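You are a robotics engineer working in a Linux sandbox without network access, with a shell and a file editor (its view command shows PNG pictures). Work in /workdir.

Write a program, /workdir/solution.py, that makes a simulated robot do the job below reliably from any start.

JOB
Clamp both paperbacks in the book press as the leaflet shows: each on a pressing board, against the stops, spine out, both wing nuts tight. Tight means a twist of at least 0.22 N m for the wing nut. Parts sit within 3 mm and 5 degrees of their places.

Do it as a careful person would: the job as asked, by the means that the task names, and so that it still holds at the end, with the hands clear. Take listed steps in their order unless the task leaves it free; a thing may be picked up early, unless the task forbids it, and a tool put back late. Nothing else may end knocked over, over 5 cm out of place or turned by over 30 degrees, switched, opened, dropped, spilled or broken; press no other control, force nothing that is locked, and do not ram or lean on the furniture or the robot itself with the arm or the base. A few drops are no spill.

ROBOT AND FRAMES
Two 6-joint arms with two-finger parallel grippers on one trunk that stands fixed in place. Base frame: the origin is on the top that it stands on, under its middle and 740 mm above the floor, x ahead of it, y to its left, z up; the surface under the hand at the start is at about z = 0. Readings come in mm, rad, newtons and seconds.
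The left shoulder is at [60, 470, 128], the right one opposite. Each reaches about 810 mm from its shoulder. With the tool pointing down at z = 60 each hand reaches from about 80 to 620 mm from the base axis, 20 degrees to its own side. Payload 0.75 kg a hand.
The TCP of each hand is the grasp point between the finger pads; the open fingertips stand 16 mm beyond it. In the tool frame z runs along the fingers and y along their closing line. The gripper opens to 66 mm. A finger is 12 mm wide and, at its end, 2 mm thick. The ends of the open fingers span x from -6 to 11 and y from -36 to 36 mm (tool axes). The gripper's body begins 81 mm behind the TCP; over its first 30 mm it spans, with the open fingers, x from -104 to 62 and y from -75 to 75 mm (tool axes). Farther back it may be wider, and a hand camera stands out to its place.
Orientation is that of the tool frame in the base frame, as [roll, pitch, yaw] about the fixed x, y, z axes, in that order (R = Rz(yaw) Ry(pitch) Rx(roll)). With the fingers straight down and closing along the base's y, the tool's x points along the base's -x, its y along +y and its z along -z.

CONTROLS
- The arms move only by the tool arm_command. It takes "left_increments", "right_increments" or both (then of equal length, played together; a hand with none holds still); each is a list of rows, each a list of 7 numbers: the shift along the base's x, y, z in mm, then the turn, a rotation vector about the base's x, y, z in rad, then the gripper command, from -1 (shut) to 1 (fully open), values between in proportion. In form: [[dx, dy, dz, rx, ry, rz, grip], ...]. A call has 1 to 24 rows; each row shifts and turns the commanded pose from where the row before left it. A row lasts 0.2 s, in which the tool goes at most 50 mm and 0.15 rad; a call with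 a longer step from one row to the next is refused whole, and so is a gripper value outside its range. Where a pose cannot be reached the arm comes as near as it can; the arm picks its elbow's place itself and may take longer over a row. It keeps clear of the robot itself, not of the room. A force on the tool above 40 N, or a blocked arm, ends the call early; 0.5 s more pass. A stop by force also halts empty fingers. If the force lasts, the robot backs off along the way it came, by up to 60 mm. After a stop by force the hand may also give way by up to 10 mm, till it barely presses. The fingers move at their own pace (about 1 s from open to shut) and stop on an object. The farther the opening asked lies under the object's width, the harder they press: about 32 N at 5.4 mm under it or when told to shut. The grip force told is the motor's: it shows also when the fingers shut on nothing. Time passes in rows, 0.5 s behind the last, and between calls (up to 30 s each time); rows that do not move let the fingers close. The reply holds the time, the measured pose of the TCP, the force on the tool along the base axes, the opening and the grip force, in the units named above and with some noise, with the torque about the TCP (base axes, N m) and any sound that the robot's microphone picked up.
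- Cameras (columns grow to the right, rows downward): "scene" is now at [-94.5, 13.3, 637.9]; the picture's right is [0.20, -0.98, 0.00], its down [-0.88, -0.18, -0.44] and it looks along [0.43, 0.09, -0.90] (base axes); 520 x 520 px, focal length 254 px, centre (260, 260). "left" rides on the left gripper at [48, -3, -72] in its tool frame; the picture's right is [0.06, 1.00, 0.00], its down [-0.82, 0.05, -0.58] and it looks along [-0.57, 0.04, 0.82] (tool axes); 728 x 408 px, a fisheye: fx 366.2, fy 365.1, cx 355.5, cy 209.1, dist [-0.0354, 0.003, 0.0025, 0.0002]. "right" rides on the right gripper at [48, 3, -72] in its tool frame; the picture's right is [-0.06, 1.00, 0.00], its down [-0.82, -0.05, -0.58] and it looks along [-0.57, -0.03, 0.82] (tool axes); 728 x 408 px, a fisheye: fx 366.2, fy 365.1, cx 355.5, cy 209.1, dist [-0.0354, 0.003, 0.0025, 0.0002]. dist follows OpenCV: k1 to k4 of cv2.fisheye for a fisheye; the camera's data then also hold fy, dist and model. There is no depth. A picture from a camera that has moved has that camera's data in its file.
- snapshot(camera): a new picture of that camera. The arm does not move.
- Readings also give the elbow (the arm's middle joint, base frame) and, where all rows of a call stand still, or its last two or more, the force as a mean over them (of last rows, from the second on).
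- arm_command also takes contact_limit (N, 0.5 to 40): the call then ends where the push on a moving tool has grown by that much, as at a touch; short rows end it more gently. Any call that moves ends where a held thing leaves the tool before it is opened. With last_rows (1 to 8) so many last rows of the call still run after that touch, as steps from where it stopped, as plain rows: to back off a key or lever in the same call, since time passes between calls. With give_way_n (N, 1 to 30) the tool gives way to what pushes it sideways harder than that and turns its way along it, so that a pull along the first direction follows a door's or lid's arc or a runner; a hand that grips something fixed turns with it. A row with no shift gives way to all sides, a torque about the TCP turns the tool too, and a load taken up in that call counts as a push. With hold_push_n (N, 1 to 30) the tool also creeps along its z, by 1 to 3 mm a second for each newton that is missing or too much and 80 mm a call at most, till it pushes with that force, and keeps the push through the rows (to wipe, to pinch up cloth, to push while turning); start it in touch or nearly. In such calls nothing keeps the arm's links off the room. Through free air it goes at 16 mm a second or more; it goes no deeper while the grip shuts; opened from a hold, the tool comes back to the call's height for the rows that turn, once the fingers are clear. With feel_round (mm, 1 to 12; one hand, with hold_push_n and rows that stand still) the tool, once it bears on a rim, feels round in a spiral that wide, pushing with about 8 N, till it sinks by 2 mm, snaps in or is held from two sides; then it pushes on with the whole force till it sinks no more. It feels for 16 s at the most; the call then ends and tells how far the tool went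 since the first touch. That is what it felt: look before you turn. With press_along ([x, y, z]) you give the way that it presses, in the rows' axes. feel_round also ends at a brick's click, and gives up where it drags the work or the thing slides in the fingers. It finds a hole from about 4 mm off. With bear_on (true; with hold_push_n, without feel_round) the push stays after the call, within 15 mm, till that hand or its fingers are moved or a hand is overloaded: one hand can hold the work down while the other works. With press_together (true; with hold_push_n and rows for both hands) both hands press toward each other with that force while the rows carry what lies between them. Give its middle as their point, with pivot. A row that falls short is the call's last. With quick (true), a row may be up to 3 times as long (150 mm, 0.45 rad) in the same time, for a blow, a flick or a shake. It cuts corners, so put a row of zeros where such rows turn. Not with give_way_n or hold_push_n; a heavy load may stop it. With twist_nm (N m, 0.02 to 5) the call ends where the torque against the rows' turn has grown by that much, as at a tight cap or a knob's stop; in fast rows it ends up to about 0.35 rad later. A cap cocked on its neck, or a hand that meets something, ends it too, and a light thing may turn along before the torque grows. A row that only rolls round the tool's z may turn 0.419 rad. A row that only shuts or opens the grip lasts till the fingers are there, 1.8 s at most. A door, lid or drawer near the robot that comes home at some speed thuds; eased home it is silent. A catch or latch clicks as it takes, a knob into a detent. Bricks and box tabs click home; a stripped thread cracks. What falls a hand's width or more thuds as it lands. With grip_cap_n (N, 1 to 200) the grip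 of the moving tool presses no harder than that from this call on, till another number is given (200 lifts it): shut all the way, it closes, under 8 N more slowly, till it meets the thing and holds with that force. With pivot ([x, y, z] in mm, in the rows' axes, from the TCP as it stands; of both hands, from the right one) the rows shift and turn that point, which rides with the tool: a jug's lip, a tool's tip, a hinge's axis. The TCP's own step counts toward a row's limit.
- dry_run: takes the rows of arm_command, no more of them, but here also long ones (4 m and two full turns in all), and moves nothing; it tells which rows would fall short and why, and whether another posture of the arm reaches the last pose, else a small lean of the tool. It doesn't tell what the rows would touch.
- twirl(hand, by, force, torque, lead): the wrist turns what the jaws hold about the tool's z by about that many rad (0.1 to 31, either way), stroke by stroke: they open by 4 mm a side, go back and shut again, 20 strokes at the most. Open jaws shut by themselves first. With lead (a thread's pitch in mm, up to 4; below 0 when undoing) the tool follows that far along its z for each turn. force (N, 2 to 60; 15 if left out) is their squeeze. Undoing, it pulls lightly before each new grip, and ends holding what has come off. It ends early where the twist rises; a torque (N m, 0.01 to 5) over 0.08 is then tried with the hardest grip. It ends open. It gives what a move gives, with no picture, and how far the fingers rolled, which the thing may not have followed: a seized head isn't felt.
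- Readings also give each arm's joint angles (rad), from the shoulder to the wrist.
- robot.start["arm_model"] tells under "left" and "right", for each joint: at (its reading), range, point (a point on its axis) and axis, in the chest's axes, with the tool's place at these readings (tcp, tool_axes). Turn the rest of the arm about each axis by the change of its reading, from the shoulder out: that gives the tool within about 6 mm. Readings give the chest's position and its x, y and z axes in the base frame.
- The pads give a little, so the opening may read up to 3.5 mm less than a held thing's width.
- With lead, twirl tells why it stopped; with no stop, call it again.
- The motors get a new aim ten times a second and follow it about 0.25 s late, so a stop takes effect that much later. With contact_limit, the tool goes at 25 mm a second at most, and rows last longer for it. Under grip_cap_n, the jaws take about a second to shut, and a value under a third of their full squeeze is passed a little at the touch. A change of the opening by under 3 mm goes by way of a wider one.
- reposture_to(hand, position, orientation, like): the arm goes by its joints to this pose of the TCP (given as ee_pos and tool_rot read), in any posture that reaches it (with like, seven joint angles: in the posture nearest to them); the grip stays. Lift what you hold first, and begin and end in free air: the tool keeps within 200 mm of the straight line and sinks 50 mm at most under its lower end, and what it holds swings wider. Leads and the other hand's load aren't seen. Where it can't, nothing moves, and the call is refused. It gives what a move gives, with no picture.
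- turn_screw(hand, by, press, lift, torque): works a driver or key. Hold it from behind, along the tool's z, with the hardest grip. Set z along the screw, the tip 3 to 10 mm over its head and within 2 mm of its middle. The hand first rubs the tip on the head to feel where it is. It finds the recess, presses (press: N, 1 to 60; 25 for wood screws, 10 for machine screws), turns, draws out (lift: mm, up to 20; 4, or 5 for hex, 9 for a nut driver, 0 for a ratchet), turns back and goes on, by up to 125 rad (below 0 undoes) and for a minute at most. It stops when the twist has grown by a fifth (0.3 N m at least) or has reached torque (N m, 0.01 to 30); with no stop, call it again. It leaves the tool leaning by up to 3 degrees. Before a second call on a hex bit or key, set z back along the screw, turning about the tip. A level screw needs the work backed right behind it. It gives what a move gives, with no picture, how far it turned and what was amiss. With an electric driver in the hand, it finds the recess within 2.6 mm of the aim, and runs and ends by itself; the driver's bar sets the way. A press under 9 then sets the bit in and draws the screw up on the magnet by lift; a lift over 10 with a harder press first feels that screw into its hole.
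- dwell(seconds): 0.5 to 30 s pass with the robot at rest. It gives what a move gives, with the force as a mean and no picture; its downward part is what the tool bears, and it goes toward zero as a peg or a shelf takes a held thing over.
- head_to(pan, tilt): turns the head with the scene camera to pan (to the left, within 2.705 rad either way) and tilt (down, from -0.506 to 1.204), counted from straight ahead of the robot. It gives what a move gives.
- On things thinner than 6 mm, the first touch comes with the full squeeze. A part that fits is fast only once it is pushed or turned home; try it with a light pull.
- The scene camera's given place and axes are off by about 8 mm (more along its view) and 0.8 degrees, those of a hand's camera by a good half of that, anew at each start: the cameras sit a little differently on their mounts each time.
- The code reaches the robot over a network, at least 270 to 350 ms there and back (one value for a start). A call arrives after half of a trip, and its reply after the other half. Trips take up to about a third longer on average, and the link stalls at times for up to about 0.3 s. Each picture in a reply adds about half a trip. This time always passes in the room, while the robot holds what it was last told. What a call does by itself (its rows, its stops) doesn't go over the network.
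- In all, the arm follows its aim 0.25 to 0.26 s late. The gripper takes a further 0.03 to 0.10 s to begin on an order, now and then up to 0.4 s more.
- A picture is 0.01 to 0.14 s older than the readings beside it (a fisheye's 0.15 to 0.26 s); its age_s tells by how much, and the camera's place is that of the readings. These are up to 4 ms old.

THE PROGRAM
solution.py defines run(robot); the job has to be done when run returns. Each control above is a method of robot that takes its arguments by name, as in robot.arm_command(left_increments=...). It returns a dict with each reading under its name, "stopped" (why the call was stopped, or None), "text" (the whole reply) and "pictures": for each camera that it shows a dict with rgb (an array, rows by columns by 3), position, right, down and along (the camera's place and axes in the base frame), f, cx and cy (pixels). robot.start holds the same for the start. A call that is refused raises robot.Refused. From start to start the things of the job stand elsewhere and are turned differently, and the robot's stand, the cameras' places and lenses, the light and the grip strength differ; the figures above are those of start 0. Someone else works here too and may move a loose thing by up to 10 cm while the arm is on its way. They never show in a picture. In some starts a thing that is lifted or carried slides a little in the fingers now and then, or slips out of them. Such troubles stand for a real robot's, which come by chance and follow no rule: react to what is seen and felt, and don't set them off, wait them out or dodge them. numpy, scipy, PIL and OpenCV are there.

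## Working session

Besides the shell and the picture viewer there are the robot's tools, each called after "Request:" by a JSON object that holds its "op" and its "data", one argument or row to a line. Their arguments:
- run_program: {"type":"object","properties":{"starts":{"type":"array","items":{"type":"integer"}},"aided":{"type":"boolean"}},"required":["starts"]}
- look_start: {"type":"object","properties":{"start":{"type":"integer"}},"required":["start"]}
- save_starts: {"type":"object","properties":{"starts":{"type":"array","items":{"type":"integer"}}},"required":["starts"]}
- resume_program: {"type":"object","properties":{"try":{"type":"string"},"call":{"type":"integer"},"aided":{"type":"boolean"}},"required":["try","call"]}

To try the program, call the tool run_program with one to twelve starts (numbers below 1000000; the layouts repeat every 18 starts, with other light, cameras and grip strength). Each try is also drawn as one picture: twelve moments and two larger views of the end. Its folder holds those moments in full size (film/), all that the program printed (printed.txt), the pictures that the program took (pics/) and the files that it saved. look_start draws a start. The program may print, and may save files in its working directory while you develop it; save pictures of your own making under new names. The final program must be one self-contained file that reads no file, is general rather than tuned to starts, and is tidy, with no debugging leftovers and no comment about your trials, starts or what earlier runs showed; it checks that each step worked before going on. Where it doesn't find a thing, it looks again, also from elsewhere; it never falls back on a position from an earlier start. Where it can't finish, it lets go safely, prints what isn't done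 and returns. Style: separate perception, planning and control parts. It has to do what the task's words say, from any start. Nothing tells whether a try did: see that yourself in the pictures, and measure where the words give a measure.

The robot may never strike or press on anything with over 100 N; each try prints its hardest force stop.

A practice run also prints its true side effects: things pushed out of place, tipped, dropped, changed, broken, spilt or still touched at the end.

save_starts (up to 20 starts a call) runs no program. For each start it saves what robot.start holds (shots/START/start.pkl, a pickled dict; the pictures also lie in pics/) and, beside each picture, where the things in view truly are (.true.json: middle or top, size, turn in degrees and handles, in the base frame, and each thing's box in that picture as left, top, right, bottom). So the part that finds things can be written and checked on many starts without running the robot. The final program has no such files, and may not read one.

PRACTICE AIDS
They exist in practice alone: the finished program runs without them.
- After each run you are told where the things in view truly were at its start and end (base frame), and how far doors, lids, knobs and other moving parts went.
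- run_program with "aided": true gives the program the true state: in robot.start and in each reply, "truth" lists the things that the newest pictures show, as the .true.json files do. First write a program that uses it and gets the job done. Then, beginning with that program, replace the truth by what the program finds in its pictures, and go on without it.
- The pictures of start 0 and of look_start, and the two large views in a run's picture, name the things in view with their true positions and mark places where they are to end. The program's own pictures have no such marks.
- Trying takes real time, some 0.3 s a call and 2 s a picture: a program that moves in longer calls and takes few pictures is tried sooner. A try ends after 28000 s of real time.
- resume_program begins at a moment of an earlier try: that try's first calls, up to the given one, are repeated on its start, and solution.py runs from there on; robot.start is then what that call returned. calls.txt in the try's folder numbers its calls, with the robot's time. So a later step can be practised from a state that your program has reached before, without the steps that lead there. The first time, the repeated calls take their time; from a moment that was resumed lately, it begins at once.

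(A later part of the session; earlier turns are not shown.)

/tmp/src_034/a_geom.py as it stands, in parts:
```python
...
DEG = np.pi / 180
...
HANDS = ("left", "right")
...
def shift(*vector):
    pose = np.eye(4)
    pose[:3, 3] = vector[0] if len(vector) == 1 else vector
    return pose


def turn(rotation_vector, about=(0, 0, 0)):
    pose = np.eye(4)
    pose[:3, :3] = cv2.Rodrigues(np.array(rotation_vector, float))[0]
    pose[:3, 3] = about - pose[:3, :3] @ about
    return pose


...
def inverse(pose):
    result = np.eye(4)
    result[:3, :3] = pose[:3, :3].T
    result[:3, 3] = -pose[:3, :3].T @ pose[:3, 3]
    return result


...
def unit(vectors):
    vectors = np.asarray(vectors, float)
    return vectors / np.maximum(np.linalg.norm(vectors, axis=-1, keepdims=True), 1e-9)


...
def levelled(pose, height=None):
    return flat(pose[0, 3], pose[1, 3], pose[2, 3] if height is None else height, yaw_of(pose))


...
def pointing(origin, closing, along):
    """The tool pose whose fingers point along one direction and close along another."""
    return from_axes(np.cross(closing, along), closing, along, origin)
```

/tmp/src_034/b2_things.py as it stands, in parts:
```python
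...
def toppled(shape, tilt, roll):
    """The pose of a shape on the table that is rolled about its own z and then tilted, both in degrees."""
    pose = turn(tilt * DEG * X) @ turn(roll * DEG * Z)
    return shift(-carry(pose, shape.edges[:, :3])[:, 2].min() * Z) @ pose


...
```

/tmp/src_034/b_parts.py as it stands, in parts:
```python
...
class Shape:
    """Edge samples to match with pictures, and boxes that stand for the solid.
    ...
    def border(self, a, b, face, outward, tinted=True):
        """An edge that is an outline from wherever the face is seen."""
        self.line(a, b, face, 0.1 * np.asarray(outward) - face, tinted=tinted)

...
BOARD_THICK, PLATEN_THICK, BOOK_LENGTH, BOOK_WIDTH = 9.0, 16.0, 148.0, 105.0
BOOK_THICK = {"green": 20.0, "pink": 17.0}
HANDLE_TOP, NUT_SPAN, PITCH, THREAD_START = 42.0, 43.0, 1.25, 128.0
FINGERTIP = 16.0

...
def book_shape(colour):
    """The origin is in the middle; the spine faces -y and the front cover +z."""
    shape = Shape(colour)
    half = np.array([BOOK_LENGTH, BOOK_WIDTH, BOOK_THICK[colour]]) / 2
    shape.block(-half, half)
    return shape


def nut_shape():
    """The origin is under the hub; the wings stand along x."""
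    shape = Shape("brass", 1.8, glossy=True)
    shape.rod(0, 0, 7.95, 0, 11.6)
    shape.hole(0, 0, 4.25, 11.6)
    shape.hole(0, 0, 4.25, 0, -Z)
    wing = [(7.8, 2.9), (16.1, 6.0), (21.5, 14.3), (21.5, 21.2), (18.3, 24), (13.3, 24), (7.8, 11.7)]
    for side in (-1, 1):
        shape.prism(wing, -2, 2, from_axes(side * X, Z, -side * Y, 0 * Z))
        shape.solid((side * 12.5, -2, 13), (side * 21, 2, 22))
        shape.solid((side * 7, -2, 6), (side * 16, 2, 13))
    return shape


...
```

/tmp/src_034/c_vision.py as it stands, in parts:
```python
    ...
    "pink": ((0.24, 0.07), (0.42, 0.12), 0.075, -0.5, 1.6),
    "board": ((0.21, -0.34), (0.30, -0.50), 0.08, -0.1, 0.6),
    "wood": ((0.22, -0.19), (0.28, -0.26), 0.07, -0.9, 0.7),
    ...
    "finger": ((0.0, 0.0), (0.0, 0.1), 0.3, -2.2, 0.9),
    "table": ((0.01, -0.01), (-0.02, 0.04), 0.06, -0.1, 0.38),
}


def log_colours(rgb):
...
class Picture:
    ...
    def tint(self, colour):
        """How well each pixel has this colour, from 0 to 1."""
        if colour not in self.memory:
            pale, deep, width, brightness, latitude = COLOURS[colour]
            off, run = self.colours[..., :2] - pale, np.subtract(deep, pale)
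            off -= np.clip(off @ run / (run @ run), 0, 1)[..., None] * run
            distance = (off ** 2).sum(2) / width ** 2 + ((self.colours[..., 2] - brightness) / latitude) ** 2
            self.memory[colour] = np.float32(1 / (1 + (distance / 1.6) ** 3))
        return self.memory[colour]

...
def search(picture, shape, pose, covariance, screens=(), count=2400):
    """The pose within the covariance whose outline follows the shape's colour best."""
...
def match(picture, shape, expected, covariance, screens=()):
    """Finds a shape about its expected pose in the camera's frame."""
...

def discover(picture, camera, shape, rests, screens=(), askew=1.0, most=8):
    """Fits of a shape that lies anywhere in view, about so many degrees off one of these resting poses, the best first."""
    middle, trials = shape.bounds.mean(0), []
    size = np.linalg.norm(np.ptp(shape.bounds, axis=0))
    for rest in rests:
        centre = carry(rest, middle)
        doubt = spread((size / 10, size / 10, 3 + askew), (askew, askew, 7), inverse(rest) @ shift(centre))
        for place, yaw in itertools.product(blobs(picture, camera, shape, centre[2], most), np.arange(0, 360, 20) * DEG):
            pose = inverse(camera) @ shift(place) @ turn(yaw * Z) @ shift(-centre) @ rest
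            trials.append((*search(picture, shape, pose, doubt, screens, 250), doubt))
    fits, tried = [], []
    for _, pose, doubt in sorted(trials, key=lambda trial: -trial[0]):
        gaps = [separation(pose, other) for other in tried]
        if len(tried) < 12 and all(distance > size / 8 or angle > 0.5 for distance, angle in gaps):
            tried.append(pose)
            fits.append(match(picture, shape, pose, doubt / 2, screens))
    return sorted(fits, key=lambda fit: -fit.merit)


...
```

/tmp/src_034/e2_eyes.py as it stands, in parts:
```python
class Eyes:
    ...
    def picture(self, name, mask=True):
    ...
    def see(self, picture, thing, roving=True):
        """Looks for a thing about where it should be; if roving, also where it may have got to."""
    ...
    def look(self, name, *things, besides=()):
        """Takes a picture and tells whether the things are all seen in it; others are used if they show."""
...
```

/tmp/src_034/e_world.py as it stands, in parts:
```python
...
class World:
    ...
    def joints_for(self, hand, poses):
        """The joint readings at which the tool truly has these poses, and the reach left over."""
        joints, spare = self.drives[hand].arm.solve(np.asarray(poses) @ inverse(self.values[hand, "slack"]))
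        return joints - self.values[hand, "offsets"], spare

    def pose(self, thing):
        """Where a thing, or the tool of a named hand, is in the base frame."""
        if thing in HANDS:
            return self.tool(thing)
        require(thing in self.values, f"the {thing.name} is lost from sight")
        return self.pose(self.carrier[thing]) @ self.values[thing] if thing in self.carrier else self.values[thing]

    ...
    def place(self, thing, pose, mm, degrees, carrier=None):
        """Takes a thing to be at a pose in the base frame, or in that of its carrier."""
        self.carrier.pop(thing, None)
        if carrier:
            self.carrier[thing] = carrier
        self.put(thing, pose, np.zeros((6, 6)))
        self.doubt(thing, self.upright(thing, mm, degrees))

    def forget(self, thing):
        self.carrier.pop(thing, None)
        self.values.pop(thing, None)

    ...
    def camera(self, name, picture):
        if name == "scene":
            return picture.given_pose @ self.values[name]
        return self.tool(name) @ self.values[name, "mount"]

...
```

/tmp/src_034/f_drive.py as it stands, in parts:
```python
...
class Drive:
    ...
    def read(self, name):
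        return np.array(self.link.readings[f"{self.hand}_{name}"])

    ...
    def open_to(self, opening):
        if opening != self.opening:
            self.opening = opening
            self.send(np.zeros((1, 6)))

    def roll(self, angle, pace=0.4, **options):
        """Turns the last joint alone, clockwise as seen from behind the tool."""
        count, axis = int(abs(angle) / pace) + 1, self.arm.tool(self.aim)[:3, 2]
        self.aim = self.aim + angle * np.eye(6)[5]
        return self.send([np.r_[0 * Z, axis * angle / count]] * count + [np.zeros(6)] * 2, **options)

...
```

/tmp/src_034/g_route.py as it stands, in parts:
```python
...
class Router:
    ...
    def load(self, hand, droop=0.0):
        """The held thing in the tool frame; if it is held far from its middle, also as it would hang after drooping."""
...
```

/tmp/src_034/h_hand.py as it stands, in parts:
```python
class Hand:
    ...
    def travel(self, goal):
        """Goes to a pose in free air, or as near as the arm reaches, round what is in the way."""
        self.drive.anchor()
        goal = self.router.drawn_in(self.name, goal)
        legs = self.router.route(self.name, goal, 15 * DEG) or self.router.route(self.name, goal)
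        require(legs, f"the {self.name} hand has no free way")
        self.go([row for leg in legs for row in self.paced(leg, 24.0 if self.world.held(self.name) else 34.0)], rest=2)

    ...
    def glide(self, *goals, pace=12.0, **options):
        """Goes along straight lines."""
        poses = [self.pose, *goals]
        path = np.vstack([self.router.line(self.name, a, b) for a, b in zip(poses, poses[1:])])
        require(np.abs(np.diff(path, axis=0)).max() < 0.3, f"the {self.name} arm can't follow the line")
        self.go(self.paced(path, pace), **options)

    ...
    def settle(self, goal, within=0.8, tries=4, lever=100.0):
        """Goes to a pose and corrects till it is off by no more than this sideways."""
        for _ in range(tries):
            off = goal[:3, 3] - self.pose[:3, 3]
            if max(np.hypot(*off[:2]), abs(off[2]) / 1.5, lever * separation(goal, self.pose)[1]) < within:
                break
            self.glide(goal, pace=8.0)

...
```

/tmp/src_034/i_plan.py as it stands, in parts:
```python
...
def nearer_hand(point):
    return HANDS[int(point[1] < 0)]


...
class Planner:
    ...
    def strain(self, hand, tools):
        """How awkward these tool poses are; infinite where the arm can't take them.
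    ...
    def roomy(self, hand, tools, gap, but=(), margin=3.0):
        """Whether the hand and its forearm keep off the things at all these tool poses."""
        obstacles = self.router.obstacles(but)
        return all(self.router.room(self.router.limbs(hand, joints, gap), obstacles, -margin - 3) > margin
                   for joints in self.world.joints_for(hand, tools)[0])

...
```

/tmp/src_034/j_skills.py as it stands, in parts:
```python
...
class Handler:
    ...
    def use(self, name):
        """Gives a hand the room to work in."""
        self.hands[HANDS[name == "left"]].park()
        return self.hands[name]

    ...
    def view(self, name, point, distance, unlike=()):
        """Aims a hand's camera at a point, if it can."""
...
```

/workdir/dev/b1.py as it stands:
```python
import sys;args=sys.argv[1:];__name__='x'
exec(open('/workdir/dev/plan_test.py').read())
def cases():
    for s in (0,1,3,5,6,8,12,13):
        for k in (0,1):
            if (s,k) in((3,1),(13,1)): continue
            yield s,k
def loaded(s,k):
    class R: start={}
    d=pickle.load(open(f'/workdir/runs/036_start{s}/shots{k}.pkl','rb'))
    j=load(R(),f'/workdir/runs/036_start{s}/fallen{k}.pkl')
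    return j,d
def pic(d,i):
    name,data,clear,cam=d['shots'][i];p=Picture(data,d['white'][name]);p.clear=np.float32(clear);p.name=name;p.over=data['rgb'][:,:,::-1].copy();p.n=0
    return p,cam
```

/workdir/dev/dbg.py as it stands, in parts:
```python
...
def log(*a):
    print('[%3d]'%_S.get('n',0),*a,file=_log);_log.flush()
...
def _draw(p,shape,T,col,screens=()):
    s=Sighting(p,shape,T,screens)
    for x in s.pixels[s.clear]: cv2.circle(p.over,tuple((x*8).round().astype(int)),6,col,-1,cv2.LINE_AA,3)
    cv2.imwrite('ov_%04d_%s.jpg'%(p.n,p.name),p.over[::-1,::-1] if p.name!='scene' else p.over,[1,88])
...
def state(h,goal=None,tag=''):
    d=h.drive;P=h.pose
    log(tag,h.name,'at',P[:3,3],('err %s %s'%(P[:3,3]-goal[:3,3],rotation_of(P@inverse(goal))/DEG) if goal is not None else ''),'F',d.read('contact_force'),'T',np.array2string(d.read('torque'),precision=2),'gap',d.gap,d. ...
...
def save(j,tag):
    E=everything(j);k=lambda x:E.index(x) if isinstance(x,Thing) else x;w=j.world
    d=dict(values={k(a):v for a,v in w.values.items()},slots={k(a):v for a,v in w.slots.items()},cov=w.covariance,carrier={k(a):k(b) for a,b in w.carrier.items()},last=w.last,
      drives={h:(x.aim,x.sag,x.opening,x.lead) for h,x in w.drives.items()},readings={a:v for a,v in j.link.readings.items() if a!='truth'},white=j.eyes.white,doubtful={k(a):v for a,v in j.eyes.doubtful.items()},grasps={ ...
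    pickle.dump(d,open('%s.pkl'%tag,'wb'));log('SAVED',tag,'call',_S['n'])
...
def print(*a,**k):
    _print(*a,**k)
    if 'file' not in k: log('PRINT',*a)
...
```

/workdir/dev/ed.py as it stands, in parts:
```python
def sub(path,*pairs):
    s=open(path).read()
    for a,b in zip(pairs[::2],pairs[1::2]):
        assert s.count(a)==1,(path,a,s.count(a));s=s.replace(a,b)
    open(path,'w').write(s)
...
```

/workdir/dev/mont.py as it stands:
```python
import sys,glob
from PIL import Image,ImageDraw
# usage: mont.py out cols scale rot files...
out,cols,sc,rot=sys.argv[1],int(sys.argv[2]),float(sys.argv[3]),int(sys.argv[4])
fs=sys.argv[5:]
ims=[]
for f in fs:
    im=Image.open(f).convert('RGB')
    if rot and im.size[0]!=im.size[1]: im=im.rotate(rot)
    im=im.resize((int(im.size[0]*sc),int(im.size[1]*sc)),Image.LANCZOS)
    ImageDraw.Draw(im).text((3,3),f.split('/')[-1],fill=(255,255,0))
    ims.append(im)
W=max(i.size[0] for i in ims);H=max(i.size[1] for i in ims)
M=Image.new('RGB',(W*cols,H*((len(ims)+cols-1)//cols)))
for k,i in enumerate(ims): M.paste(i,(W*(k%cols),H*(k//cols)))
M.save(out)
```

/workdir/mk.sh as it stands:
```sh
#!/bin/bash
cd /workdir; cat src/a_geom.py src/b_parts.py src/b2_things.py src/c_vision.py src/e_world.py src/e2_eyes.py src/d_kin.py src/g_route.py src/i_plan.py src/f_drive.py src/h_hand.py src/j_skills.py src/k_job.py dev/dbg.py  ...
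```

```bash
cd /workdir && cat > /tmp/t2.py <<'E'
exec(open('/workdir/dev/b1.py').read())
def tumbles(shape):
    T=[toppled(shape,t,0) for t in (0,18,36,54,72)]+[toppled(shape,t,r) for t in (18,36) for r in (-45,45,90)]+[toppled(shape,t,90) for t in (60,90)]
    return T+[toppled(shape,80,r) for r in (-15,15)]
fs=[]
for s,k in cases():
    j,d=loaded(s,k);book=j.books[k];j.world.forget(book)
    for i in (1,2):
        p,cam=pic(d,i);t=time.time()
        screens=[(x.shape,inverse(cam)@j.world.pose(x)) for x in j.world.things]
        rests=[shift(f*Z)@r for f in (4,30) for r in book.rests+tumbles(book.shape)]
        fits=discover(p,cam,book.shape,rests,screens,6.0,2)
        tr=d['truth'][book.name][0]
        f=fits[0];P=cam@f.pose
        _print(s,k,i,'%.0fs'%(time.time()-t),'err',P[:3,3]-tr['centre'],'tilt %.0f'%(np.arccos(abs(P[2,2]))/DEG),' '.join('(%d %.2f %.2f)'%(x.count,x.share,x.contrast) for x in fits[:4]))
        _draw(p,book.shape,f.pose,(0,0,255),screens);cv2.imwrite(f'/tmp/f/o{s}_{k}_{i}.png',p.over[::-1,::-1])
E
python /tmp/t2.py
```

```text
0 0 1 7s err [4.6 1.1 0.7] tilt 90 (132 0.96 0.74) (132 0.96 0.74) (132 0.95 0.74) (132 0.95 0.74)
0 0 2 9s err [ 5.7  0.5 -1.7] tilt 90 (165 0.93 0.50) (165 0.90 0.51) (165 0.92 0.50) (165 0.90 0.50)
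0 1 1 10s err [4.3 1.8 2.6] tilt 90 (162 0.93 0.52) (162 0.91 0.53) (162 0.85 0.47) (111 0.64 0.47)
0 1 2 9s err [ 3.9  1.6 -1.3] tilt 90 (129 1.00 0.74) (129 1.00 0.74) (129 0.70 0.82) (129 0.72 0.61)
1 0 1 8s err [ 0.  -0.9  2. ] tilt 17 (102 0.93 0.84) (102 0.92 0.83) (74 0.58 0.72) (131 0.60 0.54)
1 0 2 9s err [ 0.4 -1.1  2.6] tilt 17 (135 0.90 0.89) (135 0.85 0.86) (135 0.84 0.86) (101 0.63 0.62)
1 1 1 9s err [ 0.7 -0.8 -0.4] tilt 4 (132 0.97 0.93) (132 0.95 0.93) (119 0.59 0.60) (129 0.59 0.57)
1 1 2 9s err [-0.5  0.2 -0.4] tilt 4 (129 0.93 0.73) (129 0.93 0.73) (129 0.93 0.73) (109 0.59 0.61)
3 0 1 7s err [ 11.2  -4.4 -12.4] tilt 81 (114 0.75 0.54) (114 0.79 0.51) (114 0.89 0.39) (108 0.65 0.53)
3 0 2 11s err [ -7.3  35.1 -26.6] tilt 67 (130 0.81 0.50) (114 0.77 0.52) (114 0.74 0.47) (113 0.73 0.47)
5 0 1 8s err [ 1.1  1.9 -0.7] tilt 90 (140 0.97 0.72) (140 0.97 0.72) (140 0.97 0.72) (140 0.97 0.72)
5 0 2 7s err [ 0.2  3.  -1.4] tilt 90 (140 0.99 0.96) (140 0.99 0.96) (140 0.99 0.96) (140 0.99 0.96)
5 1 1 7s err [ 35.8 -31.1 -38.8] tilt 11 (76 0.78 0.69) (76 0.78 0.69) (124 0.95 0.43) (124 0.95 0.42)
5 1 2 7s err [ -7.5 -33.7 -14.8] tilt 41 (66 0.71 0.86) (107 0.62 0.59) (103 0.52 0.60) (129 0.92 0.31)
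6 0 1 8s err [-3.  -3.6 -1.5] tilt 5 (131 0.89 0.62) (131 0.88 0.61) (111 0.68 0.53) (102 0.62 0.56)
6 0 2 8s err [ -5.3   8.3 -21.6] tilt 2 (98 0.80 0.59) (124 0.70 0.65) (110 0.62 0.68) (140 0.63 0.64)
6 1 1 7s err [-3.7 -4.2 -1. ] tilt 0 (124 0.95 0.98) (125 0.94 0.97) (108 0.62 0.81) (105 0.69 0.51)
6 1 2 8s err [-4.5 -3.3 -0.6] tilt 0 (136 0.99 0.67) (136 0.99 0.67) (135 0.65 0.79) (127 0.69 0.71)
8 0 1 7s err [ 79.3   5.3 -34. ] tilt 8 (85 0.64 0.70) (82 0.61 0.69) (131 0.69 0.55) (93 0.54 0.62)
8 0 2 7s err [ 29.1 -51.3   6.4] tilt 67 (93 0.85 0.61) (122 0.57 0.56) (106 0.57 0.56) (126 0.87 0.34)
8 1 1 8s err [ 1.7 -2.2  0.8] tilt 27 (95 0.89 0.53) (91 0.66 0.66) (112 0.62 0.59) (104 0.50 0.42)
8 1 2 8s err [ 1.9 -1.7  1.1] tilt 27 (162 0.96 0.39) (100 0.56 0.60) (102 0.60 0.56) (98 0.59 0.52)
12 0 1 7s err [ 0.2 -1.9 -1.8] tilt 1 (161 0.95 0.54) (104 0.49 0.57) (165 0.50 0.55) (119 0.52 0.51)
12 0 2 8s err [-6.2  4.  -4.8] tilt 7 (135 0.64 0.59) (130 0.64 0.58) (107 0.57 0.64) (140 0.59 0.58)
12 1 1 11s err [-0.9 -2.2  0. ] tilt 89 (159 0.94 0.72) (159 0.92 0.72) (160 0.92 0.72) (111 0.62 0.86)
12 1 2 7s err [-2.6 -3.2 -0.8] tilt 90 (133 0.94 0.68) (133 0.94 0.68) (133 0.94 0.68) (133 0.94 0.68)
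13 0 1 7s err [ 4.   0.1 -0.4] tilt 90 (139 0.96 0.72) (139 0.96 0.72) (139 0.95 0.73) (139 0.95 0.73)
13 0 2 7s err [5.2 1.5 1.8] tilt 90 (165 0.84 0.55) (165 0.75 0.55) (100 0.59 0.68) (154 0.73 0.51)
```

```bash
cd /workdir && cp -r src /tmp/src_036 && python - <<'E'
import sys;sys.path.insert(0,'dev')
from ed import *
sub('src/c_vision.py','''    "board": ((0.21''','''    "orange": ((0.60, -0.15), (0.78, -0.28), 0.08, -0.9, 1.2),
    "teal": ((-0.42, 0.05), (-0.58, 0.06), 0.06, -0.4, 1.2),
    "board": ((0.21''','''    "table": ((0.01, -0.01), (-0.02, 0.04), 0.06, -0.1, 0.38),
}
''','''    "table": ((0.01, -0.01), (-0.02, 0.04), 0.06, -0.1, 0.38),
}
COVER_ART = {"green": "orange", "pink": "teal"}
''','''            self.memory[colour] = np.float32(1 / (1 + (distance / 1.6) ** 3))
''','''            art = self.tint(COVER_ART[colour]) if colour in COVER_ART else 0
            self.memory[colour] = np.float32(np.maximum(1 / (1 + (distance / 1.6) ** 3), art))
''')
E
./mk.sh; sed -i 's/        f=fits\[0\];/        fits.sort(key=lambda f:-f.support*max(f.contrast,0)**.5);f=fits[0];/' /tmp/t2.py; python /tmp/t2.py
```

```text
0 0 1 7s err [4.6 1.1 0.7] tilt 90 (132 0.96 0.89) (132 0.96 0.88) (132 0.96 0.88) (132 0.95 0.89)
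0 0 2 8s err [ 5.7  0.5 -1.7] tilt 90 (165 0.93 0.50) (165 0.92 0.50) (165 0.90 0.51) (165 0.90 0.50)
0 1 1 7s err [4.2 1.8 2.6] tilt 90 (162 0.93 0.52) (162 0.91 0.53) (162 0.85 0.47) (162 0.64 0.32)
0 1 2 7s err [ 3.9  1.6 -1.3] tilt 90 (129 1.00 0.74) (129 1.00 0.74) (129 0.70 0.82) (129 0.72 0.61)
1 0 1 7s err [ 0.  -0.9  2. ] tilt 17 (102 0.93 0.84) (102 0.92 0.83) (131 0.60 0.54) (102 0.59 0.53)
1 0 2 7s err [ 0.4 -1.1  2.6] tilt 17 (135 0.90 0.89) (135 0.85 0.86) (135 0.84 0.86) (122 0.70 0.36)
1 1 1 8s err [ 0.7 -0.8 -0.4] tilt 4 (132 0.97 0.93) (132 0.95 0.93) (118 0.82 0.37) (135 0.61 0.40)
1 1 2 8s err [-0.5  0.2 -0.4] tilt 4 (129 0.93 0.73) (129 0.93 0.73) (129 0.93 0.73) (109 0.59 0.61)
3 0 1 7s err [-6.9 -1.4 -0.1] tilt 81 (114 0.91 0.43) (114 0.75 0.54) (113 0.71 0.53) (110 0.65 0.50)
3 0 2 6s err [-39.1  56.5 -24.7] tilt 54 (114 0.85 0.34) (114 0.73 0.47) (107 0.80 0.29) (114 0.73 0.44)
5 0 1 7s err [ 1.1  1.9 -0.8] tilt 90 (140 0.97 0.85) (140 0.97 0.85) (140 0.97 0.85) (140 0.97 0.84)
5 0 2 7s err [ 0.2  3.  -1.4] tilt 90 (140 0.99 0.96) (140 0.99 0.96) (140 0.99 0.96) (140 0.99 0.96)
5 1 1 8s err [ 5.8  1.4 -3.9] tilt 2 (137 0.80 0.39) (58 0.88 0.79) (72 0.78 0.63) (118 0.64 0.67)
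5 1 2 8s err [ -4.7 -42.3 -23.4] tilt 56 (61 0.79 0.84) (100 0.74 0.24) (85 0.60 0.75) (123 0.54 0.49)
6 0 1 8s err [-3.  -3.6 -1.5] tilt 5 (131 0.89 0.68) (131 0.88 0.68) (131 0.63 0.61) (90 0.66 0.24)
6 0 2 8s err [-5.1 -3.4 -2.7] tilt 5 (126 0.90 0.64) (126 0.90 0.64) (113 0.73 0.71) (109 0.72 0.72)
6 1 1 7s err [-3.7 -4.2 -1. ] tilt 0 (124 0.95 0.98) (125 0.94 0.97) (112 0.78 0.42) (106 0.76 0.42)
6 1 2 8s err [-4.5 -3.3 -0.6] tilt 0 (136 0.99 0.67) (136 0.99 0.67) (127 0.69 0.71) (124 0.70 0.56)
8 0 1 7s err [ 3.3 -1.8  0.8] tilt 15 (131 0.91 0.66) (131 0.90 0.66) (131 0.88 0.65) (97 0.82 0.22)
8 0 2 7s err [ 3.  -1.4  0.5] tilt 17 (126 0.87 0.43) (126 0.87 0.44) (126 0.86 0.44) (78 0.64 0.59)
8 1 1 8s err [-4.5  3.8  9.5] tilt 17 (129 0.66 0.40) (97 0.65 0.61) (76 0.64 0.69) (96 0.62 0.54)
8 1 2 8s err [ 24.8 -20.4  16.9] tilt 30 (121 0.66 0.32) (121 0.64 0.32) (112 0.59 0.72) (111 0.61 0.32)
12 0 1 7s err [ 0.2 -1.9 -1.8] tilt 1 (161 0.94 0.56) (161 0.94 0.56) (158 0.63 0.22) (144 0.60 0.35)
12 0 2 8s err [-6.2  3.9 -4.6] tilt 7 (135 0.64 0.74) (113 0.62 0.76) (129 0.57 0.54) (107 0.57 0.56)
12 1 1 11s err [-0.9 -2.2  0. ] tilt 89 (159 0.94 0.72) (159 0.92 0.72) (160 0.92 0.72) (156 0.72 0.69)
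12 1 2 7s err [-2.6 -3.1 -0.8] tilt 90 (133 0.95 0.70) (133 0.94 0.70) (138 0.81 0.63) (138 0.81 0.63)
13 0 1 7s err [ 4.   0.1 -0.4] tilt 90 (139 0.96 0.82) (139 0.96 0.83) (139 0.96 0.82) (139 0.96 0.82)
13 0 2 7s err [5.2 1.5 1.8] tilt 90 (165 0.84 0.55) (165 0.75 0.55) (154 0.73 0.51) (154 0.72 0.51)
```

```bash
cd /workdir && cat > /tmp/t1.py <<'E'
exec(open('/workdir/dev/b1.py').read())
for (s,k),pts in {(5,1):[(290,230),(300,180),(330,290),(100,100),(30,330)],(8,1):[(285,200),(300,240),(620,350),(170,215),(100,100)],(8,0):[(150,330)],(12,0):[(400,165),(30,270),(620,330)]}.items():
    j,d=loaded(s,k);p,cam=pic(d,1);c=p.colours[::-1,::-1]
    _print(s,k,[np.round(c[y-2:y+3,x-2:x+3].mean((0,1)),2).astype(float).round(2).tolist() for x,y in pts])
E
python /tmp/t1.py; cd /tmp/f; python /workdir/dev/mont.py /tmp/m.png 2 0.9 0 o5_1_1.png o5_1_2.png o8_1_1.png o8_1_2.png o3_0_2.png o12_0_2.png
```

```text
5 1 [[0.02, 0.02, -0.93], [0.03, 0.01, -1.05], [0.21, -0.17, -0.81], [0.02, 0.03, -1.78], [-0.0, 0.0, 0.1]]
8 1 [[0.01, 0.04, -0.82], [0.01, 0.03, -0.9], [0.02, 0.04, -1.46], [0.07, 0.03, -1.59], [-0.22, 0.33, -0.76]]
8 0 [[-0.24, 0.31, -1.0]]
12 0 [[-0.36, -0.3, -0.34], [-0.0, 0.04, -1.77], [0.01, 0.05, -1.75]]
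```

View /tmp/m.png

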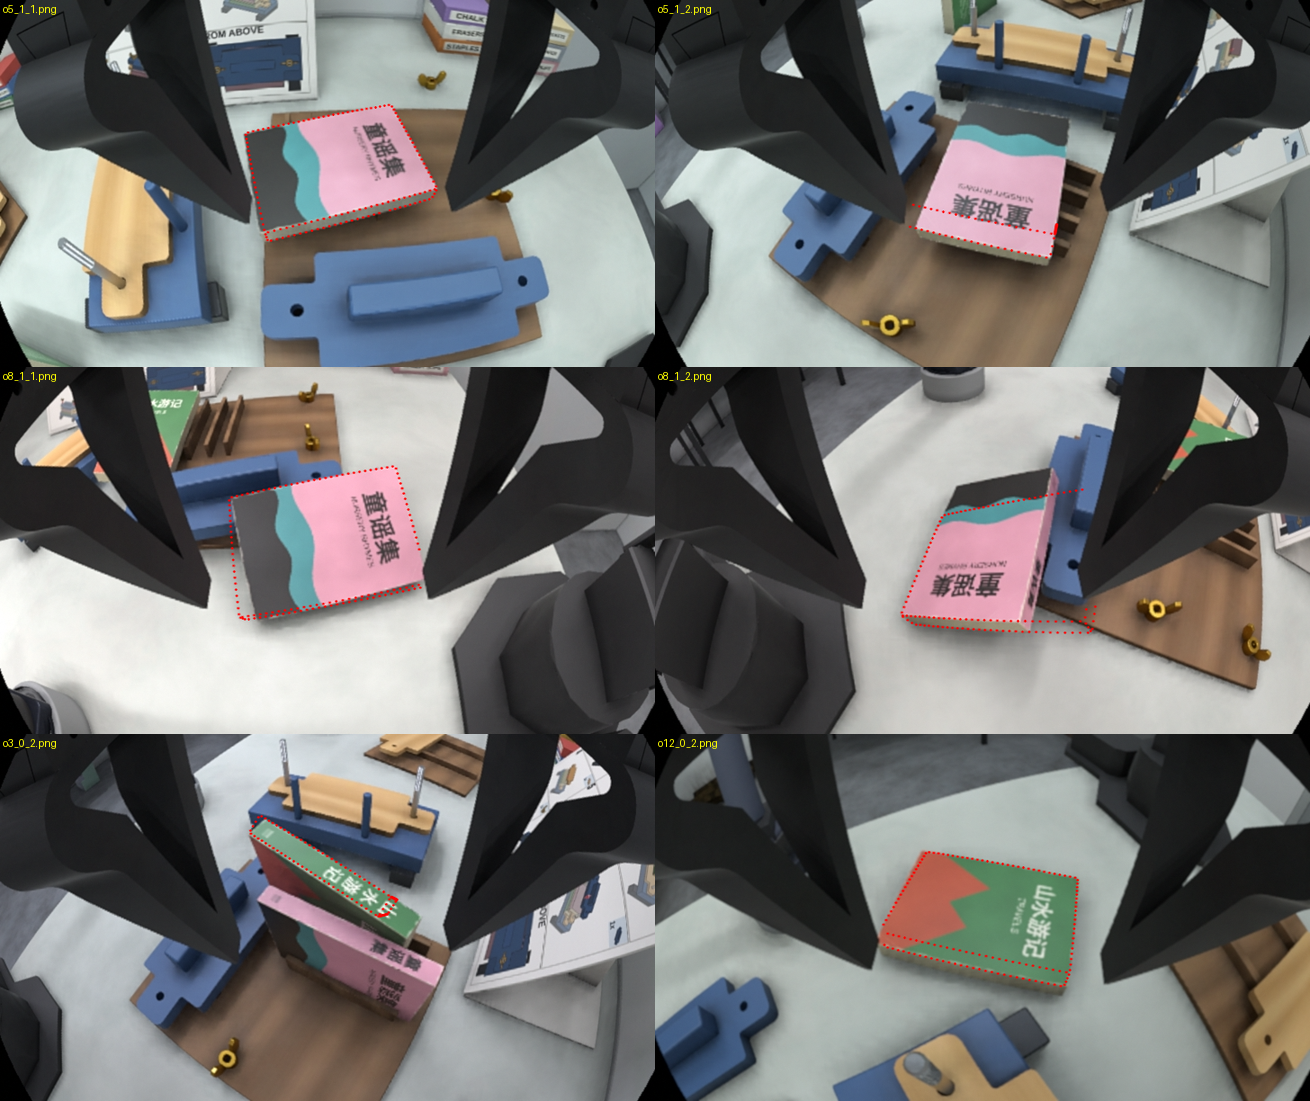

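```bash
cd /workdir && cp /tmp/src_036/c_vision.py src/ && python - <<'E'
import sys;sys.path.insert(0,'dev')
from ed import *
sub('src/c_vision.py','''    "board": ((0.21''','''    "orange": ((0.60, -0.15), (0.78, -0.28), 0.08, -0.9, 1.2),
    "teal": ((-0.42, 0.05), (-0.58, 0.06), 0.06, -0.4, 1.2),
    "slate": ((0.01, 0.01), (0.02, 0.04), 0.06, -1.0, 0.3),
    "board": ((0.21''','''        """How well each pixel has this colour, from 0 to 1."""
''','''        """How well each pixel has this colour, or one of these, from 0 to 1."""
        if isinstance(colour, tuple):
            return np.max([self.tint(one) for one in colour], axis=0)
''','''def discover(picture, camera, shape, rests, screens=(), askew=1.0, most=8):
    """Fits of a shape that lies anywhere in view, about so many degrees off one of these resting poses, the best first."""
''','''def discover(picture, camera, shape, rests, screens=(), askew=1.0, most=8, sketch=None):
    """Fits of a shape that lies anywhere in view, about so many degrees off one of these resting poses, the best first.

    A sketch is a part of the shape that is easier to find by its colours.
    """
''','''            trials.append((*search(picture, shape, pose, doubt, screens, 250), doubt))''','''            trials.append((*search(picture, sketch or shape, pose, doubt, screens, 250), doubt))''',
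'''            tried.append(pose)
''','''            tried.append(pose)
            if sketch:
                pose, doubt = match(picture, sketch, pose, doubt / 2, screens).pose, doubt / 8
''')
sub('src/b_parts.py','''def nut_shape():''','''def cover_shape(colour):
    """The cover that lies on top, in its book's frame."""
    shape = Shape((colour, *COVER_ART[colour]))
    shape.boxes = book_shape(colour).boxes
    corners = shape.boxes[0, 1] * [(-1, -1, 1), (1, -1, 1), (1, 1, 1), (-1, 1, 1)]
    for a, b in zip(corners, np.roll(corners, -1, axis=0)):
        shape.border(a, b, Z, unit(np.cross(b - a, Z)))
    return shape


def nut_shape():''','''BOOK_THICK = {"green": 20.0, "pink": 17.0}
''','''BOOK_THICK = {"green": 20.0, "pink": 17.0}
COVER_ART = {"green": ["orange"], "pink": ["teal", "slate"]}
''')
E
./mk.sh; cat > /tmp/t2.py <<'E'
exec(open('/workdir/dev/b1.py').read())
for s,k in cases():
    j,d=loaded(s,k);book=j.books[k];j.world.forget(book);shape=book.shape
    lying=[toppled(shape,0,0)]+[toppled(shape,t,r) for t in (18,38) for r in (-45,0,45,90)]+[toppled(shape,58,r) for r in (0,90)]
    steep=[toppled(shape,t,r) for t in (68,90) for r in (-15,0,15,90)]
    for i in (1,2):
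        p,cam=pic(d,i);t=time.time()
        screens=[(x.shape,inverse(cam)@j.world.pose(x)) for x in j.world.things]
        fits=discover(p,cam,shape,[shift(f*Z)@r for f in (4,30) for r in lying],screens,6.0,2,cover_shape(shape.colour))
        for f in fits: f.tag='c'
        fits+=discover(p,cam,shape,[shift(f*Z)@r for f in (4,30) for r in steep],screens,6.0,2)
        tr=d['truth'][book.name][0]
        fits.sort(key=lambda f:-f.support*max(f.contrast,0)**.5);f=fits[0];P=cam@f.pose
        _print(s,k,i,'%.0fs'%(time.time()-t),'err',P[:3,3]-tr['centre'],'tilt %.0f'%(np.arccos(abs(P[2,2]))/DEG),' '.join('%s(%d %.2f %.2f)'%(getattr(x,'tag',''),x.count,x.share,x.contrast) for x in fits[:4]))
        _draw(p,book.shape,f.pose,(0,0,255),screens);cv2.imwrite(f'/tmp/f/o{s}_{k}_{i}.png',p.over[::-1,::-1])
E
python /tmp/t2.py
```

```text
0 0 1 14s err [4.6 1.1 0.7] tilt 90 (132 0.96 0.74) (132 0.96 0.74) (132 0.95 0.74) (132 0.95 0.74)
0 0 2 12s err [ 5.6  0.6 -2.1] tilt 90 (165 0.92 0.50) (165 0.91 0.50) (165 0.82 0.45) (111 0.70 0.43)
0 1 1 12s err [4.3 1.8 2.6] tilt 90 (162 0.93 0.52) (162 0.91 0.53) (162 0.85 0.47) (162 0.62 0.42)
0 1 2 11s err [ 3.9  1.6 -1.3] tilt 90 (129 1.00 0.74) (129 1.00 0.74) (129 0.70 0.82) (123 0.60 0.72)
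1 0 1 11s err [-0.  -0.9  2.1] tilt 16 c(102 0.93 0.83) c(102 0.92 0.83) c(102 0.91 0.83) c(102 0.80 0.90)
1 0 2 11s err [ 0.6 -1.2  1.3] tilt 16 c(135 0.85 0.86) c(135 0.85 0.85) c(133 0.71 0.52) (99 0.75 0.62)
1 1 1 12s err [ 0.6 -0.8 -0.3] tilt 4 c(132 0.96 0.93) c(132 0.96 0.93) c(132 0.96 0.93) c(129 0.78 0.27)
1 1 2 12s err [-0.5  0.2 -0.4] tilt 4 c(129 0.93 0.73) c(129 0.93 0.73) c(129 0.93 0.73) (75 0.73 0.67)
3 0 1 10s err [ 10.4  -9.1 -12.9] tilt 86 (114 0.65 0.50) (95 0.69 0.31) (102 0.63 0.55) (95 0.65 0.35)
3 0 2 14s err [-8.2 30.3 -8.1] tilt 59 (85 0.94 0.62) (112 0.80 0.47) (114 0.75 0.57) c(114 0.77 0.41)
5 0 1 11s err [ 1.   1.9 -0.6] tilt 90 (140 0.98 0.72) (140 0.97 0.72) (140 0.97 0.72) (140 0.97 0.72)
5 0 2 11s err [ 0.1  3.  -1.4] tilt 90 (140 0.99 0.96) (140 0.99 0.96) (140 0.99 0.96) (131 0.66 0.69)
5 1 1 11s err [ 3.5  3.1 -1.3] tilt 0 c(124 0.95 0.43) c(124 0.95 0.43) c(124 0.95 0.43) c(124 0.95 0.43)
5 1 2 11s err [5.1 0.9 0.2] tilt 1 c(129 0.92 0.31) c(129 0.92 0.31) c(129 0.92 0.31) c(129 0.94 0.29)
6 0 1 11s err [-3.  -3.6 -1.5] tilt 6 c(131 0.89 0.61) c(131 0.89 0.61) c(123 0.65 0.40) (112 0.62 0.49)
6 0 2 12s err [-5.1 -3.3 -2.8] tilt 5 c(126 0.91 0.44) c(126 0.90 0.44) c(126 0.90 0.44) c(126 0.87 0.44)
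6 1 1 10s err [-3.7 -4.2 -1. ] tilt 0 c(124 0.95 0.98) c(124 0.95 0.98) c(124 0.95 0.98) c(103 0.72 0.45)
6 1 2 13s err [-4.4 -3.3 -0.5] tilt 0 c(136 0.99 0.67) c(136 0.99 0.67) c(136 0.99 0.67) c(136 0.99 0.67)
8 0 1 11s err [ 3.5 -1.9  0.1] tilt 14 c(131 0.89 0.62) c(131 0.89 0.61) c(131 0.89 0.61) (112 0.66 0.52)
8 0 2 11s err [ 3.  -1.3  0.4] tilt 17 c(126 0.87 0.34) c(126 0.86 0.34) (90 0.73 0.59) (91 0.70 0.64)
8 1 1 12s err [ 1.8 -2.2  0.8] tilt 27 c(95 0.89 0.53) c(95 0.89 0.53) c(95 0.88 0.53) c(99 0.78 0.41)
8 1 2 12s err [ 2.1 -2.   1.7] tilt 27 c(162 0.96 0.38) (89 0.65 0.59) c(121 0.63 0.35) c(162 0.58 0.19)
12 0 1 12s err [ 0.1 -1.9 -1.7] tilt 1 c(161 0.95 0.54) c(161 0.95 0.54) c(161 0.95 0.54) c(161 0.95 0.54)
12 0 2 12s err [ 0.1 -1.5 -1.6] tilt 0 c(133 0.90 0.42) c(133 0.90 0.42) c(133 0.89 0.42) c(133 0.89 0.42)
12 1 1 16s err [-0.7 -2.2 -0.3] tilt 89 (158 0.94 0.73) (159 0.93 0.72) (160 0.93 0.72) (161 0.92 0.72)
12 1 2 11s err [-2.6 -3.2 -0.8] tilt 90 (133 0.94 0.68) (133 0.93 0.68) (138 0.80 0.62) (102 0.80 0.66)
13 0 1 11s err [ 3.9  0.  -0.3] tilt 90 (139 0.96 0.72) (139 0.96 0.73) (139 0.96 0.73) (139 0.96 0.72)
13 0 2 12s err [ 3.9 -0.5 -3.5] tilt 90 (165 0.79 0.54) (165 0.78 0.55) (165 0.70 0.47) (114 0.62 0.53)
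```

```bash
cd /workdir && cat > dev/b_x.py <<'E'
def find_book(j,book,point,name=None):
    name=name or nearer_hand(point);shape=book.shape;j.world.forget(book)
    j.view(name,point,280);p=j.eyes.picture(name);cam=j.world.camera(name,p);sc=j.eyes.screens(p)
    lying=[toppled(shape,0,0)]+[toppled(shape,t,r) for t in (18,) for r in (-45,0,45,90)]
    fits=discover(p,cam,shape,[shift(4*Z)@r for r in lying],sc,6.0,1,cover_shape(shape.colour))
    f=max(fits,key=lambda f:f.support);j.world.place(book,cam@f.pose,20,5);j.eyes.doubtful[book]=False;j.eyes.see(p,book);return f
def tr(n): print('truth',[(t['centre'],t['foot_top_z']) for t in _S.get('truth',{}).get(n,[])])
E
cat > /tmp/x.py <<'E'
def run(robot):
  try:
    j=load(robot,'/workdir/runs/036_start12/fallen0.pkl');book=j.books[0];w=j.world
    find_book(j,book,np.array([118,165,10.]));P=w.pose(book)
    if P[2,2]<0: P=P@turn(np.pi*X)
    w.place(book,levelled(P,10),(2,2,0.3),(0.2,0.2,1))
    opts=[]
    for k in range(4):
      for s in (1,-1):
        half=(BOOK_WIDTH if k%2==0 else BOOK_LENGTH)/2
        a=45*DEG;along=np.array([0,np.cos(a),-np.sin(a)]);cl=np.array([0,np.sin(a),np.cos(a)])
        tips=np.array([0,-half+7.5,10-7.5])
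        G=turn(k*np.pi/2*Z)@pointing(tips,s*cl,along)@shift(-2.3,0,-16)
        for h in HANDS:
            T=w.pose(book)@G;c=j.planner.strain(h,np.array([T,T@shift(-60*Z)])).max()
            if np.isfinite(c): opts.append((c+k%2*3,h,k,G));print(h,k,s,round(c,1),j.planner.roomy(h,np.array([T]),30,[book],-3))
    opts=[o for o in opts if j.planner.roomy(o[1],np.array([w.pose(book)@o[3]]),30,[book],-3)]
    _,h,k,G=min(opts,key=lambda o:o[0]);hand=j.use(h);print('use',h,k)
    for back in (110,45):
        hand.travel(w.pose(book)@G@shift(-back*Z));j.eyes.look(h,book)
    hand.drive.open_to(28)
    hand.settle(w.pose(book)@G@shift(-15*Z),1.0);j.eyes.look(h,book)
    hand.settle(w.pose(book)@G,0.7);state(hand,w.pose(book)@G,'at');j.eyes.look(h,book);tr(book.name)
    _S['extra']=(h,k,G);save(j,'ready')
    hand.drive.open_to(0);state(hand,w.pose(book)@G,'shut');print('gap',hand.drive.gap,hand.drive.read('grasp_force'));j.eyes.look(h,book);tr(book.name)
    B=w.pose(book)@turn(k*np.pi/2*Z);half=(BOOK_WIDTH if k%2==0 else BOOK_LENGTH)/2;T0=hand.pose
    for a in (5,12,25):
        T=B@turn(-a*DEG*X,np.array([0,half,-10]))@inverse(B)@T0
        hand.glide(T,pace=3.0);print(a,'gap',hand.drive.gap);j.eyes.picture(h);tr(book.name)
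  except Exception: print(traceback.format_exc()[-900:])
E
./mk.sh dev/b_x.py /tmp/x.py
```

```text
(no output)
```

Request:
{"op": "resume_program", "data": {
  "try": "036_start12",
  "call": 116,
  "aided": true
}}

```text
start 12: the program ran to its end; ended at 295 s after 4 calls; force stops 0; side effects: none; picture: runs/037_start12/film.png
truly, at the start (base frame, mm): press base middle [326.0, 95.0, 67.0], turned -175.0 degrees; pressing board middle [232.0, 408.0, 27.0], turned -94.0 degrees; green paperback middle [401.0, -68.0, 61.0], turned -90.0 degrees; pressing board middle [349.0, 399.0, 27.0], turned -94.0 degrees; pink paperback middle [402.0, -123.0, 61.0], turned -90.0 degrees; press platen middle [137.0, -147.0, 21.0], turned -77.0 degrees; wing nut middle [379.0, -242.0, 20.0], turned -114.0 degrees; wing nut middle [479.0, -245.0, 20.0], turned -146.0 degrees; press parts holder middle [347.0, -153.0, 15.0], turned -90.0 degrees; book press leaflet middle [608.0, 183.0, 133.0], turned -89.0 degrees; board rest middle [290.0, 403.0, 11.0], turned -94.0 degrees
truly, at the end (base frame, mm): press base middle [326.0, 95.0, 67.0], turned -175.0 degrees; pressing board middle [327.0, 96.0, 55.0], turned -174.0 degrees; green paperback middle [108.0, 148.0, 10.0], turned -33.0 degrees; pressing board middle [349.0, 399.0, 27.0], turned -94.0 degrees; pink paperback middle [401.0, -123.0, 61.0], turned -90.0 degrees; press platen middle [137.0, -147.0, 21.0], turned -77.0 degrees; wing nut middle [379.0, -243.0, 20.0], turned -114.0 degrees; wing nut middle [479.0, -245.0, 20.0], turned -146.0 degrees; board rest middle [290.0, 403.0, 11.0], turned -94.0 degrees
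Traceback (most recent call last):
  File "solution.py", line 2552, in run
    _,h,k,G=min(opts,key=lambda o:o[0]);hand=j.use(h);print('use',h,k)
            ~~~^^^^^^^^^^^^^^^^^^^^^^^^
ValueError: min() iterable argument is empty
```

```bash
cd /workdir && python - <<'E'
s=open('/tmp/x.py').read()
s=s.replace("    find_book(j","    j.planner.bare=lambda p:np.ones(p.shape[:-1],bool)\n    find_book(j")
s=s.replace("c=j.planner.strain(h,np.array([T,T@shift(-60*Z)])).max()","c=j.planner.strain(h,np.array([T,T@shift(-60*Z)])).max();log(h,k,s,c,w.joints_for(h,T))")
open('/tmp/x.py','w').write(s)
E
./mk.sh dev/b_x.py /tmp/x.py
```

```text
(no output)
```

Request:
{"op": "resume_program", "data": {
  "try": "036_start12",
  "call": 116,
  "aided": true
}}

```text
start 12: the program ran to its end; ended at 348 s after 26 calls; force stops 0; side effects: none; picture: runs/038_start12/film.png
truly, at the start (base frame, mm): press base middle [326.0, 95.0, 67.0], turned -175.0 degrees; pressing board middle [232.0, 408.0, 27.0], turned -94.0 degrees; green paperback middle [401.0, -68.0, 61.0], turned -90.0 degrees; pressing board middle [349.0, 399.0, 27.0], turned -94.0 degrees; pink paperback middle [402.0, -123.0, 61.0], turned -90.0 degrees; press platen middle [137.0, -147.0, 21.0], turned -77.0 degrees; wing nut middle [379.0, -242.0, 20.0], turned -114.0 degrees; wing nut middle [479.0, -245.0, 20.0], turned -146.0 degrees; press parts holder middle [347.0, -153.0, 15.0], turned -90.0 degrees; book press leaflet middle [608.0, 183.0, 133.0], turned -89.0 degrees; board rest middle [290.0, 403.0, 11.0], turned -94.0 degrees
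truly, at the end (base frame, mm): press base middle [326.0, 95.0, 67.0], turned -175.0 degrees; pressing board middle [327.0, 96.0, 55.0], turned -174.0 degrees; green paperback middle [120.0, 137.0, 10.0], turned -49.0 degrees; pressing board middle [349.0, 399.0, 27.0], turned -94.0 degrees; pink paperback middle [401.0, -123.0, 61.0], turned -90.0 degrees; press platen middle [137.0, -147.0, 21.0], turned -77.0 degrees; wing nut middle [379.0, -243.0, 20.0], turned -114.0 degrees; wing nut middle [479.0, -245.0, 20.0], turned -146.0 degrees; board rest middle [290.0, 403.0, 11.0], turned -94.0 degrees; press parts holder middle [347.0, -154.0, 15.0], turned -90.0 degrees
left 0 1 11.1 True
left 0 -1 11.1 True
left 1 1 10.9 False
left 1 -1 10.9 False
right 1 -1 11.0 False
left 2 1 10.9 False
right 2 1 11.7 False
left 2 -1 10.9 False
left 3 1 11.0 True
left 3 -1 11.0 True
use left 0
truth [([108.0, 148.0, 10.0], [0.0, 20.0])]
gap 0.0 25.6
truth [([120.0, 137.0, 10.0], [0.0, 20.0])]
5 gap 0.0
truth [([120.0, 137.0, 10.0], [0.0, 20.0])]
12 gap 0.0
truth [([120.0, 137.0, 10.0], [0.0, 20.0])]
25 gap 0.0
truth [([120.0, 137.0, 10.0], [0.0, 20.0])]
```

```bash
cd /workdir && grep -v "^\[ *[0-9]*\] \(left\|right\) [0-3]" runs/038_start12/log.txt | cut -c1-250 | tail -22; python dev/mont.py /tmp/m.png 2 0.9 0 $(ls runs/038_start12/ov*.jpg | tail -4)
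```

```text
[120] PRINT left 2 -1 10.9 False
[120] PRINT left 3 1 11.0 True
[120] PRINT left 3 -1 11.0 True
[120] PRINT use left 0
[122]  see left green paperback OK (91 0.90 0.55) chi 5 d [-0.3  0.5 -2.8  0.5  0.7  0.4] at [108.7 145.5   9.9] yaw -123.3 up [-0.2 -0.  57.3] 
[124]  see left green paperback OK (94 0.99 0.59) chi 10 d [ 2.5  1.  -0.2  0.7  0.9  0.3] at [108.3 144.4   9.8] yaw -123.1 up [-0.5 -0.  57.3] 
[128]  see left green paperback OK (74 0.95 0.76) chi 3 d [1.4 0.2 0.  0.3 0.4 0.1] at [108.1 144.    9.8] yaw -123.1 up [-0.5 -0.1 57.3] 
[131] at left at [ 60.1 173.2  22.9] err [ 0.5  0.4 -0.2] [ 0.2 -0.1 -0.2] F [3.  9.7 4.3] T [-0.04 -0.3   0.19] gap 27.6 0.1
[132]  see left green paperback OK (71 0.94 0.72) chi 2 d [ 0.8 -0.7  0.2  0.   0.2 -0.1] at [107.9 143.9   9.7] yaw -123.1 up [-0.5 -0.1 57.3] 
[132] PRINT truth [([108.0, 148.0, 10.0], [0.0, 20.0])]
[132] SAVED ready call 132
[133] STOPPED arm_command stopped in row 1 (left hand): the held thing left the tool; the commanded pose is now the measured one
[133] shut left at [ 58.7 169.6  24.5] err [-0.6 -3.1  1.4] [-0.2 -0.1 -0.2] F [ 2.4  1.1 -1.5] T [-0.01  0.35 -0.25] gap 0.0 25.6
[133] PRINT gap 0.0 25.6
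[134]  see left green paperback FAIL (36 0.14 -0.07) (41 0.76 0.30) chi 0 d [ 0.  -0.  -0.2 -0.1  0.1 -0. ] at [107.9 143.9   9.7] yaw -123.1 up [-0.5 -0.1 57.3] 
[134] PRINT truth [([120.0, 137.0, 10.0], [0.0, 20.0])]
[135] PRINT 5 gap 0.0
[136] PRINT truth [([120.0, 137.0, 10.0], [0.0, 20.0])]
[138] PRINT 12 gap 0.0
[139] PRINT truth [([120.0, 137.0, 10.0], [0.0, 20.0])]
[141] PRINT 25 gap 0.0
[142] PRINT truth [([120.0, 137.0, 10.0], [0.0, 20.0])]
```

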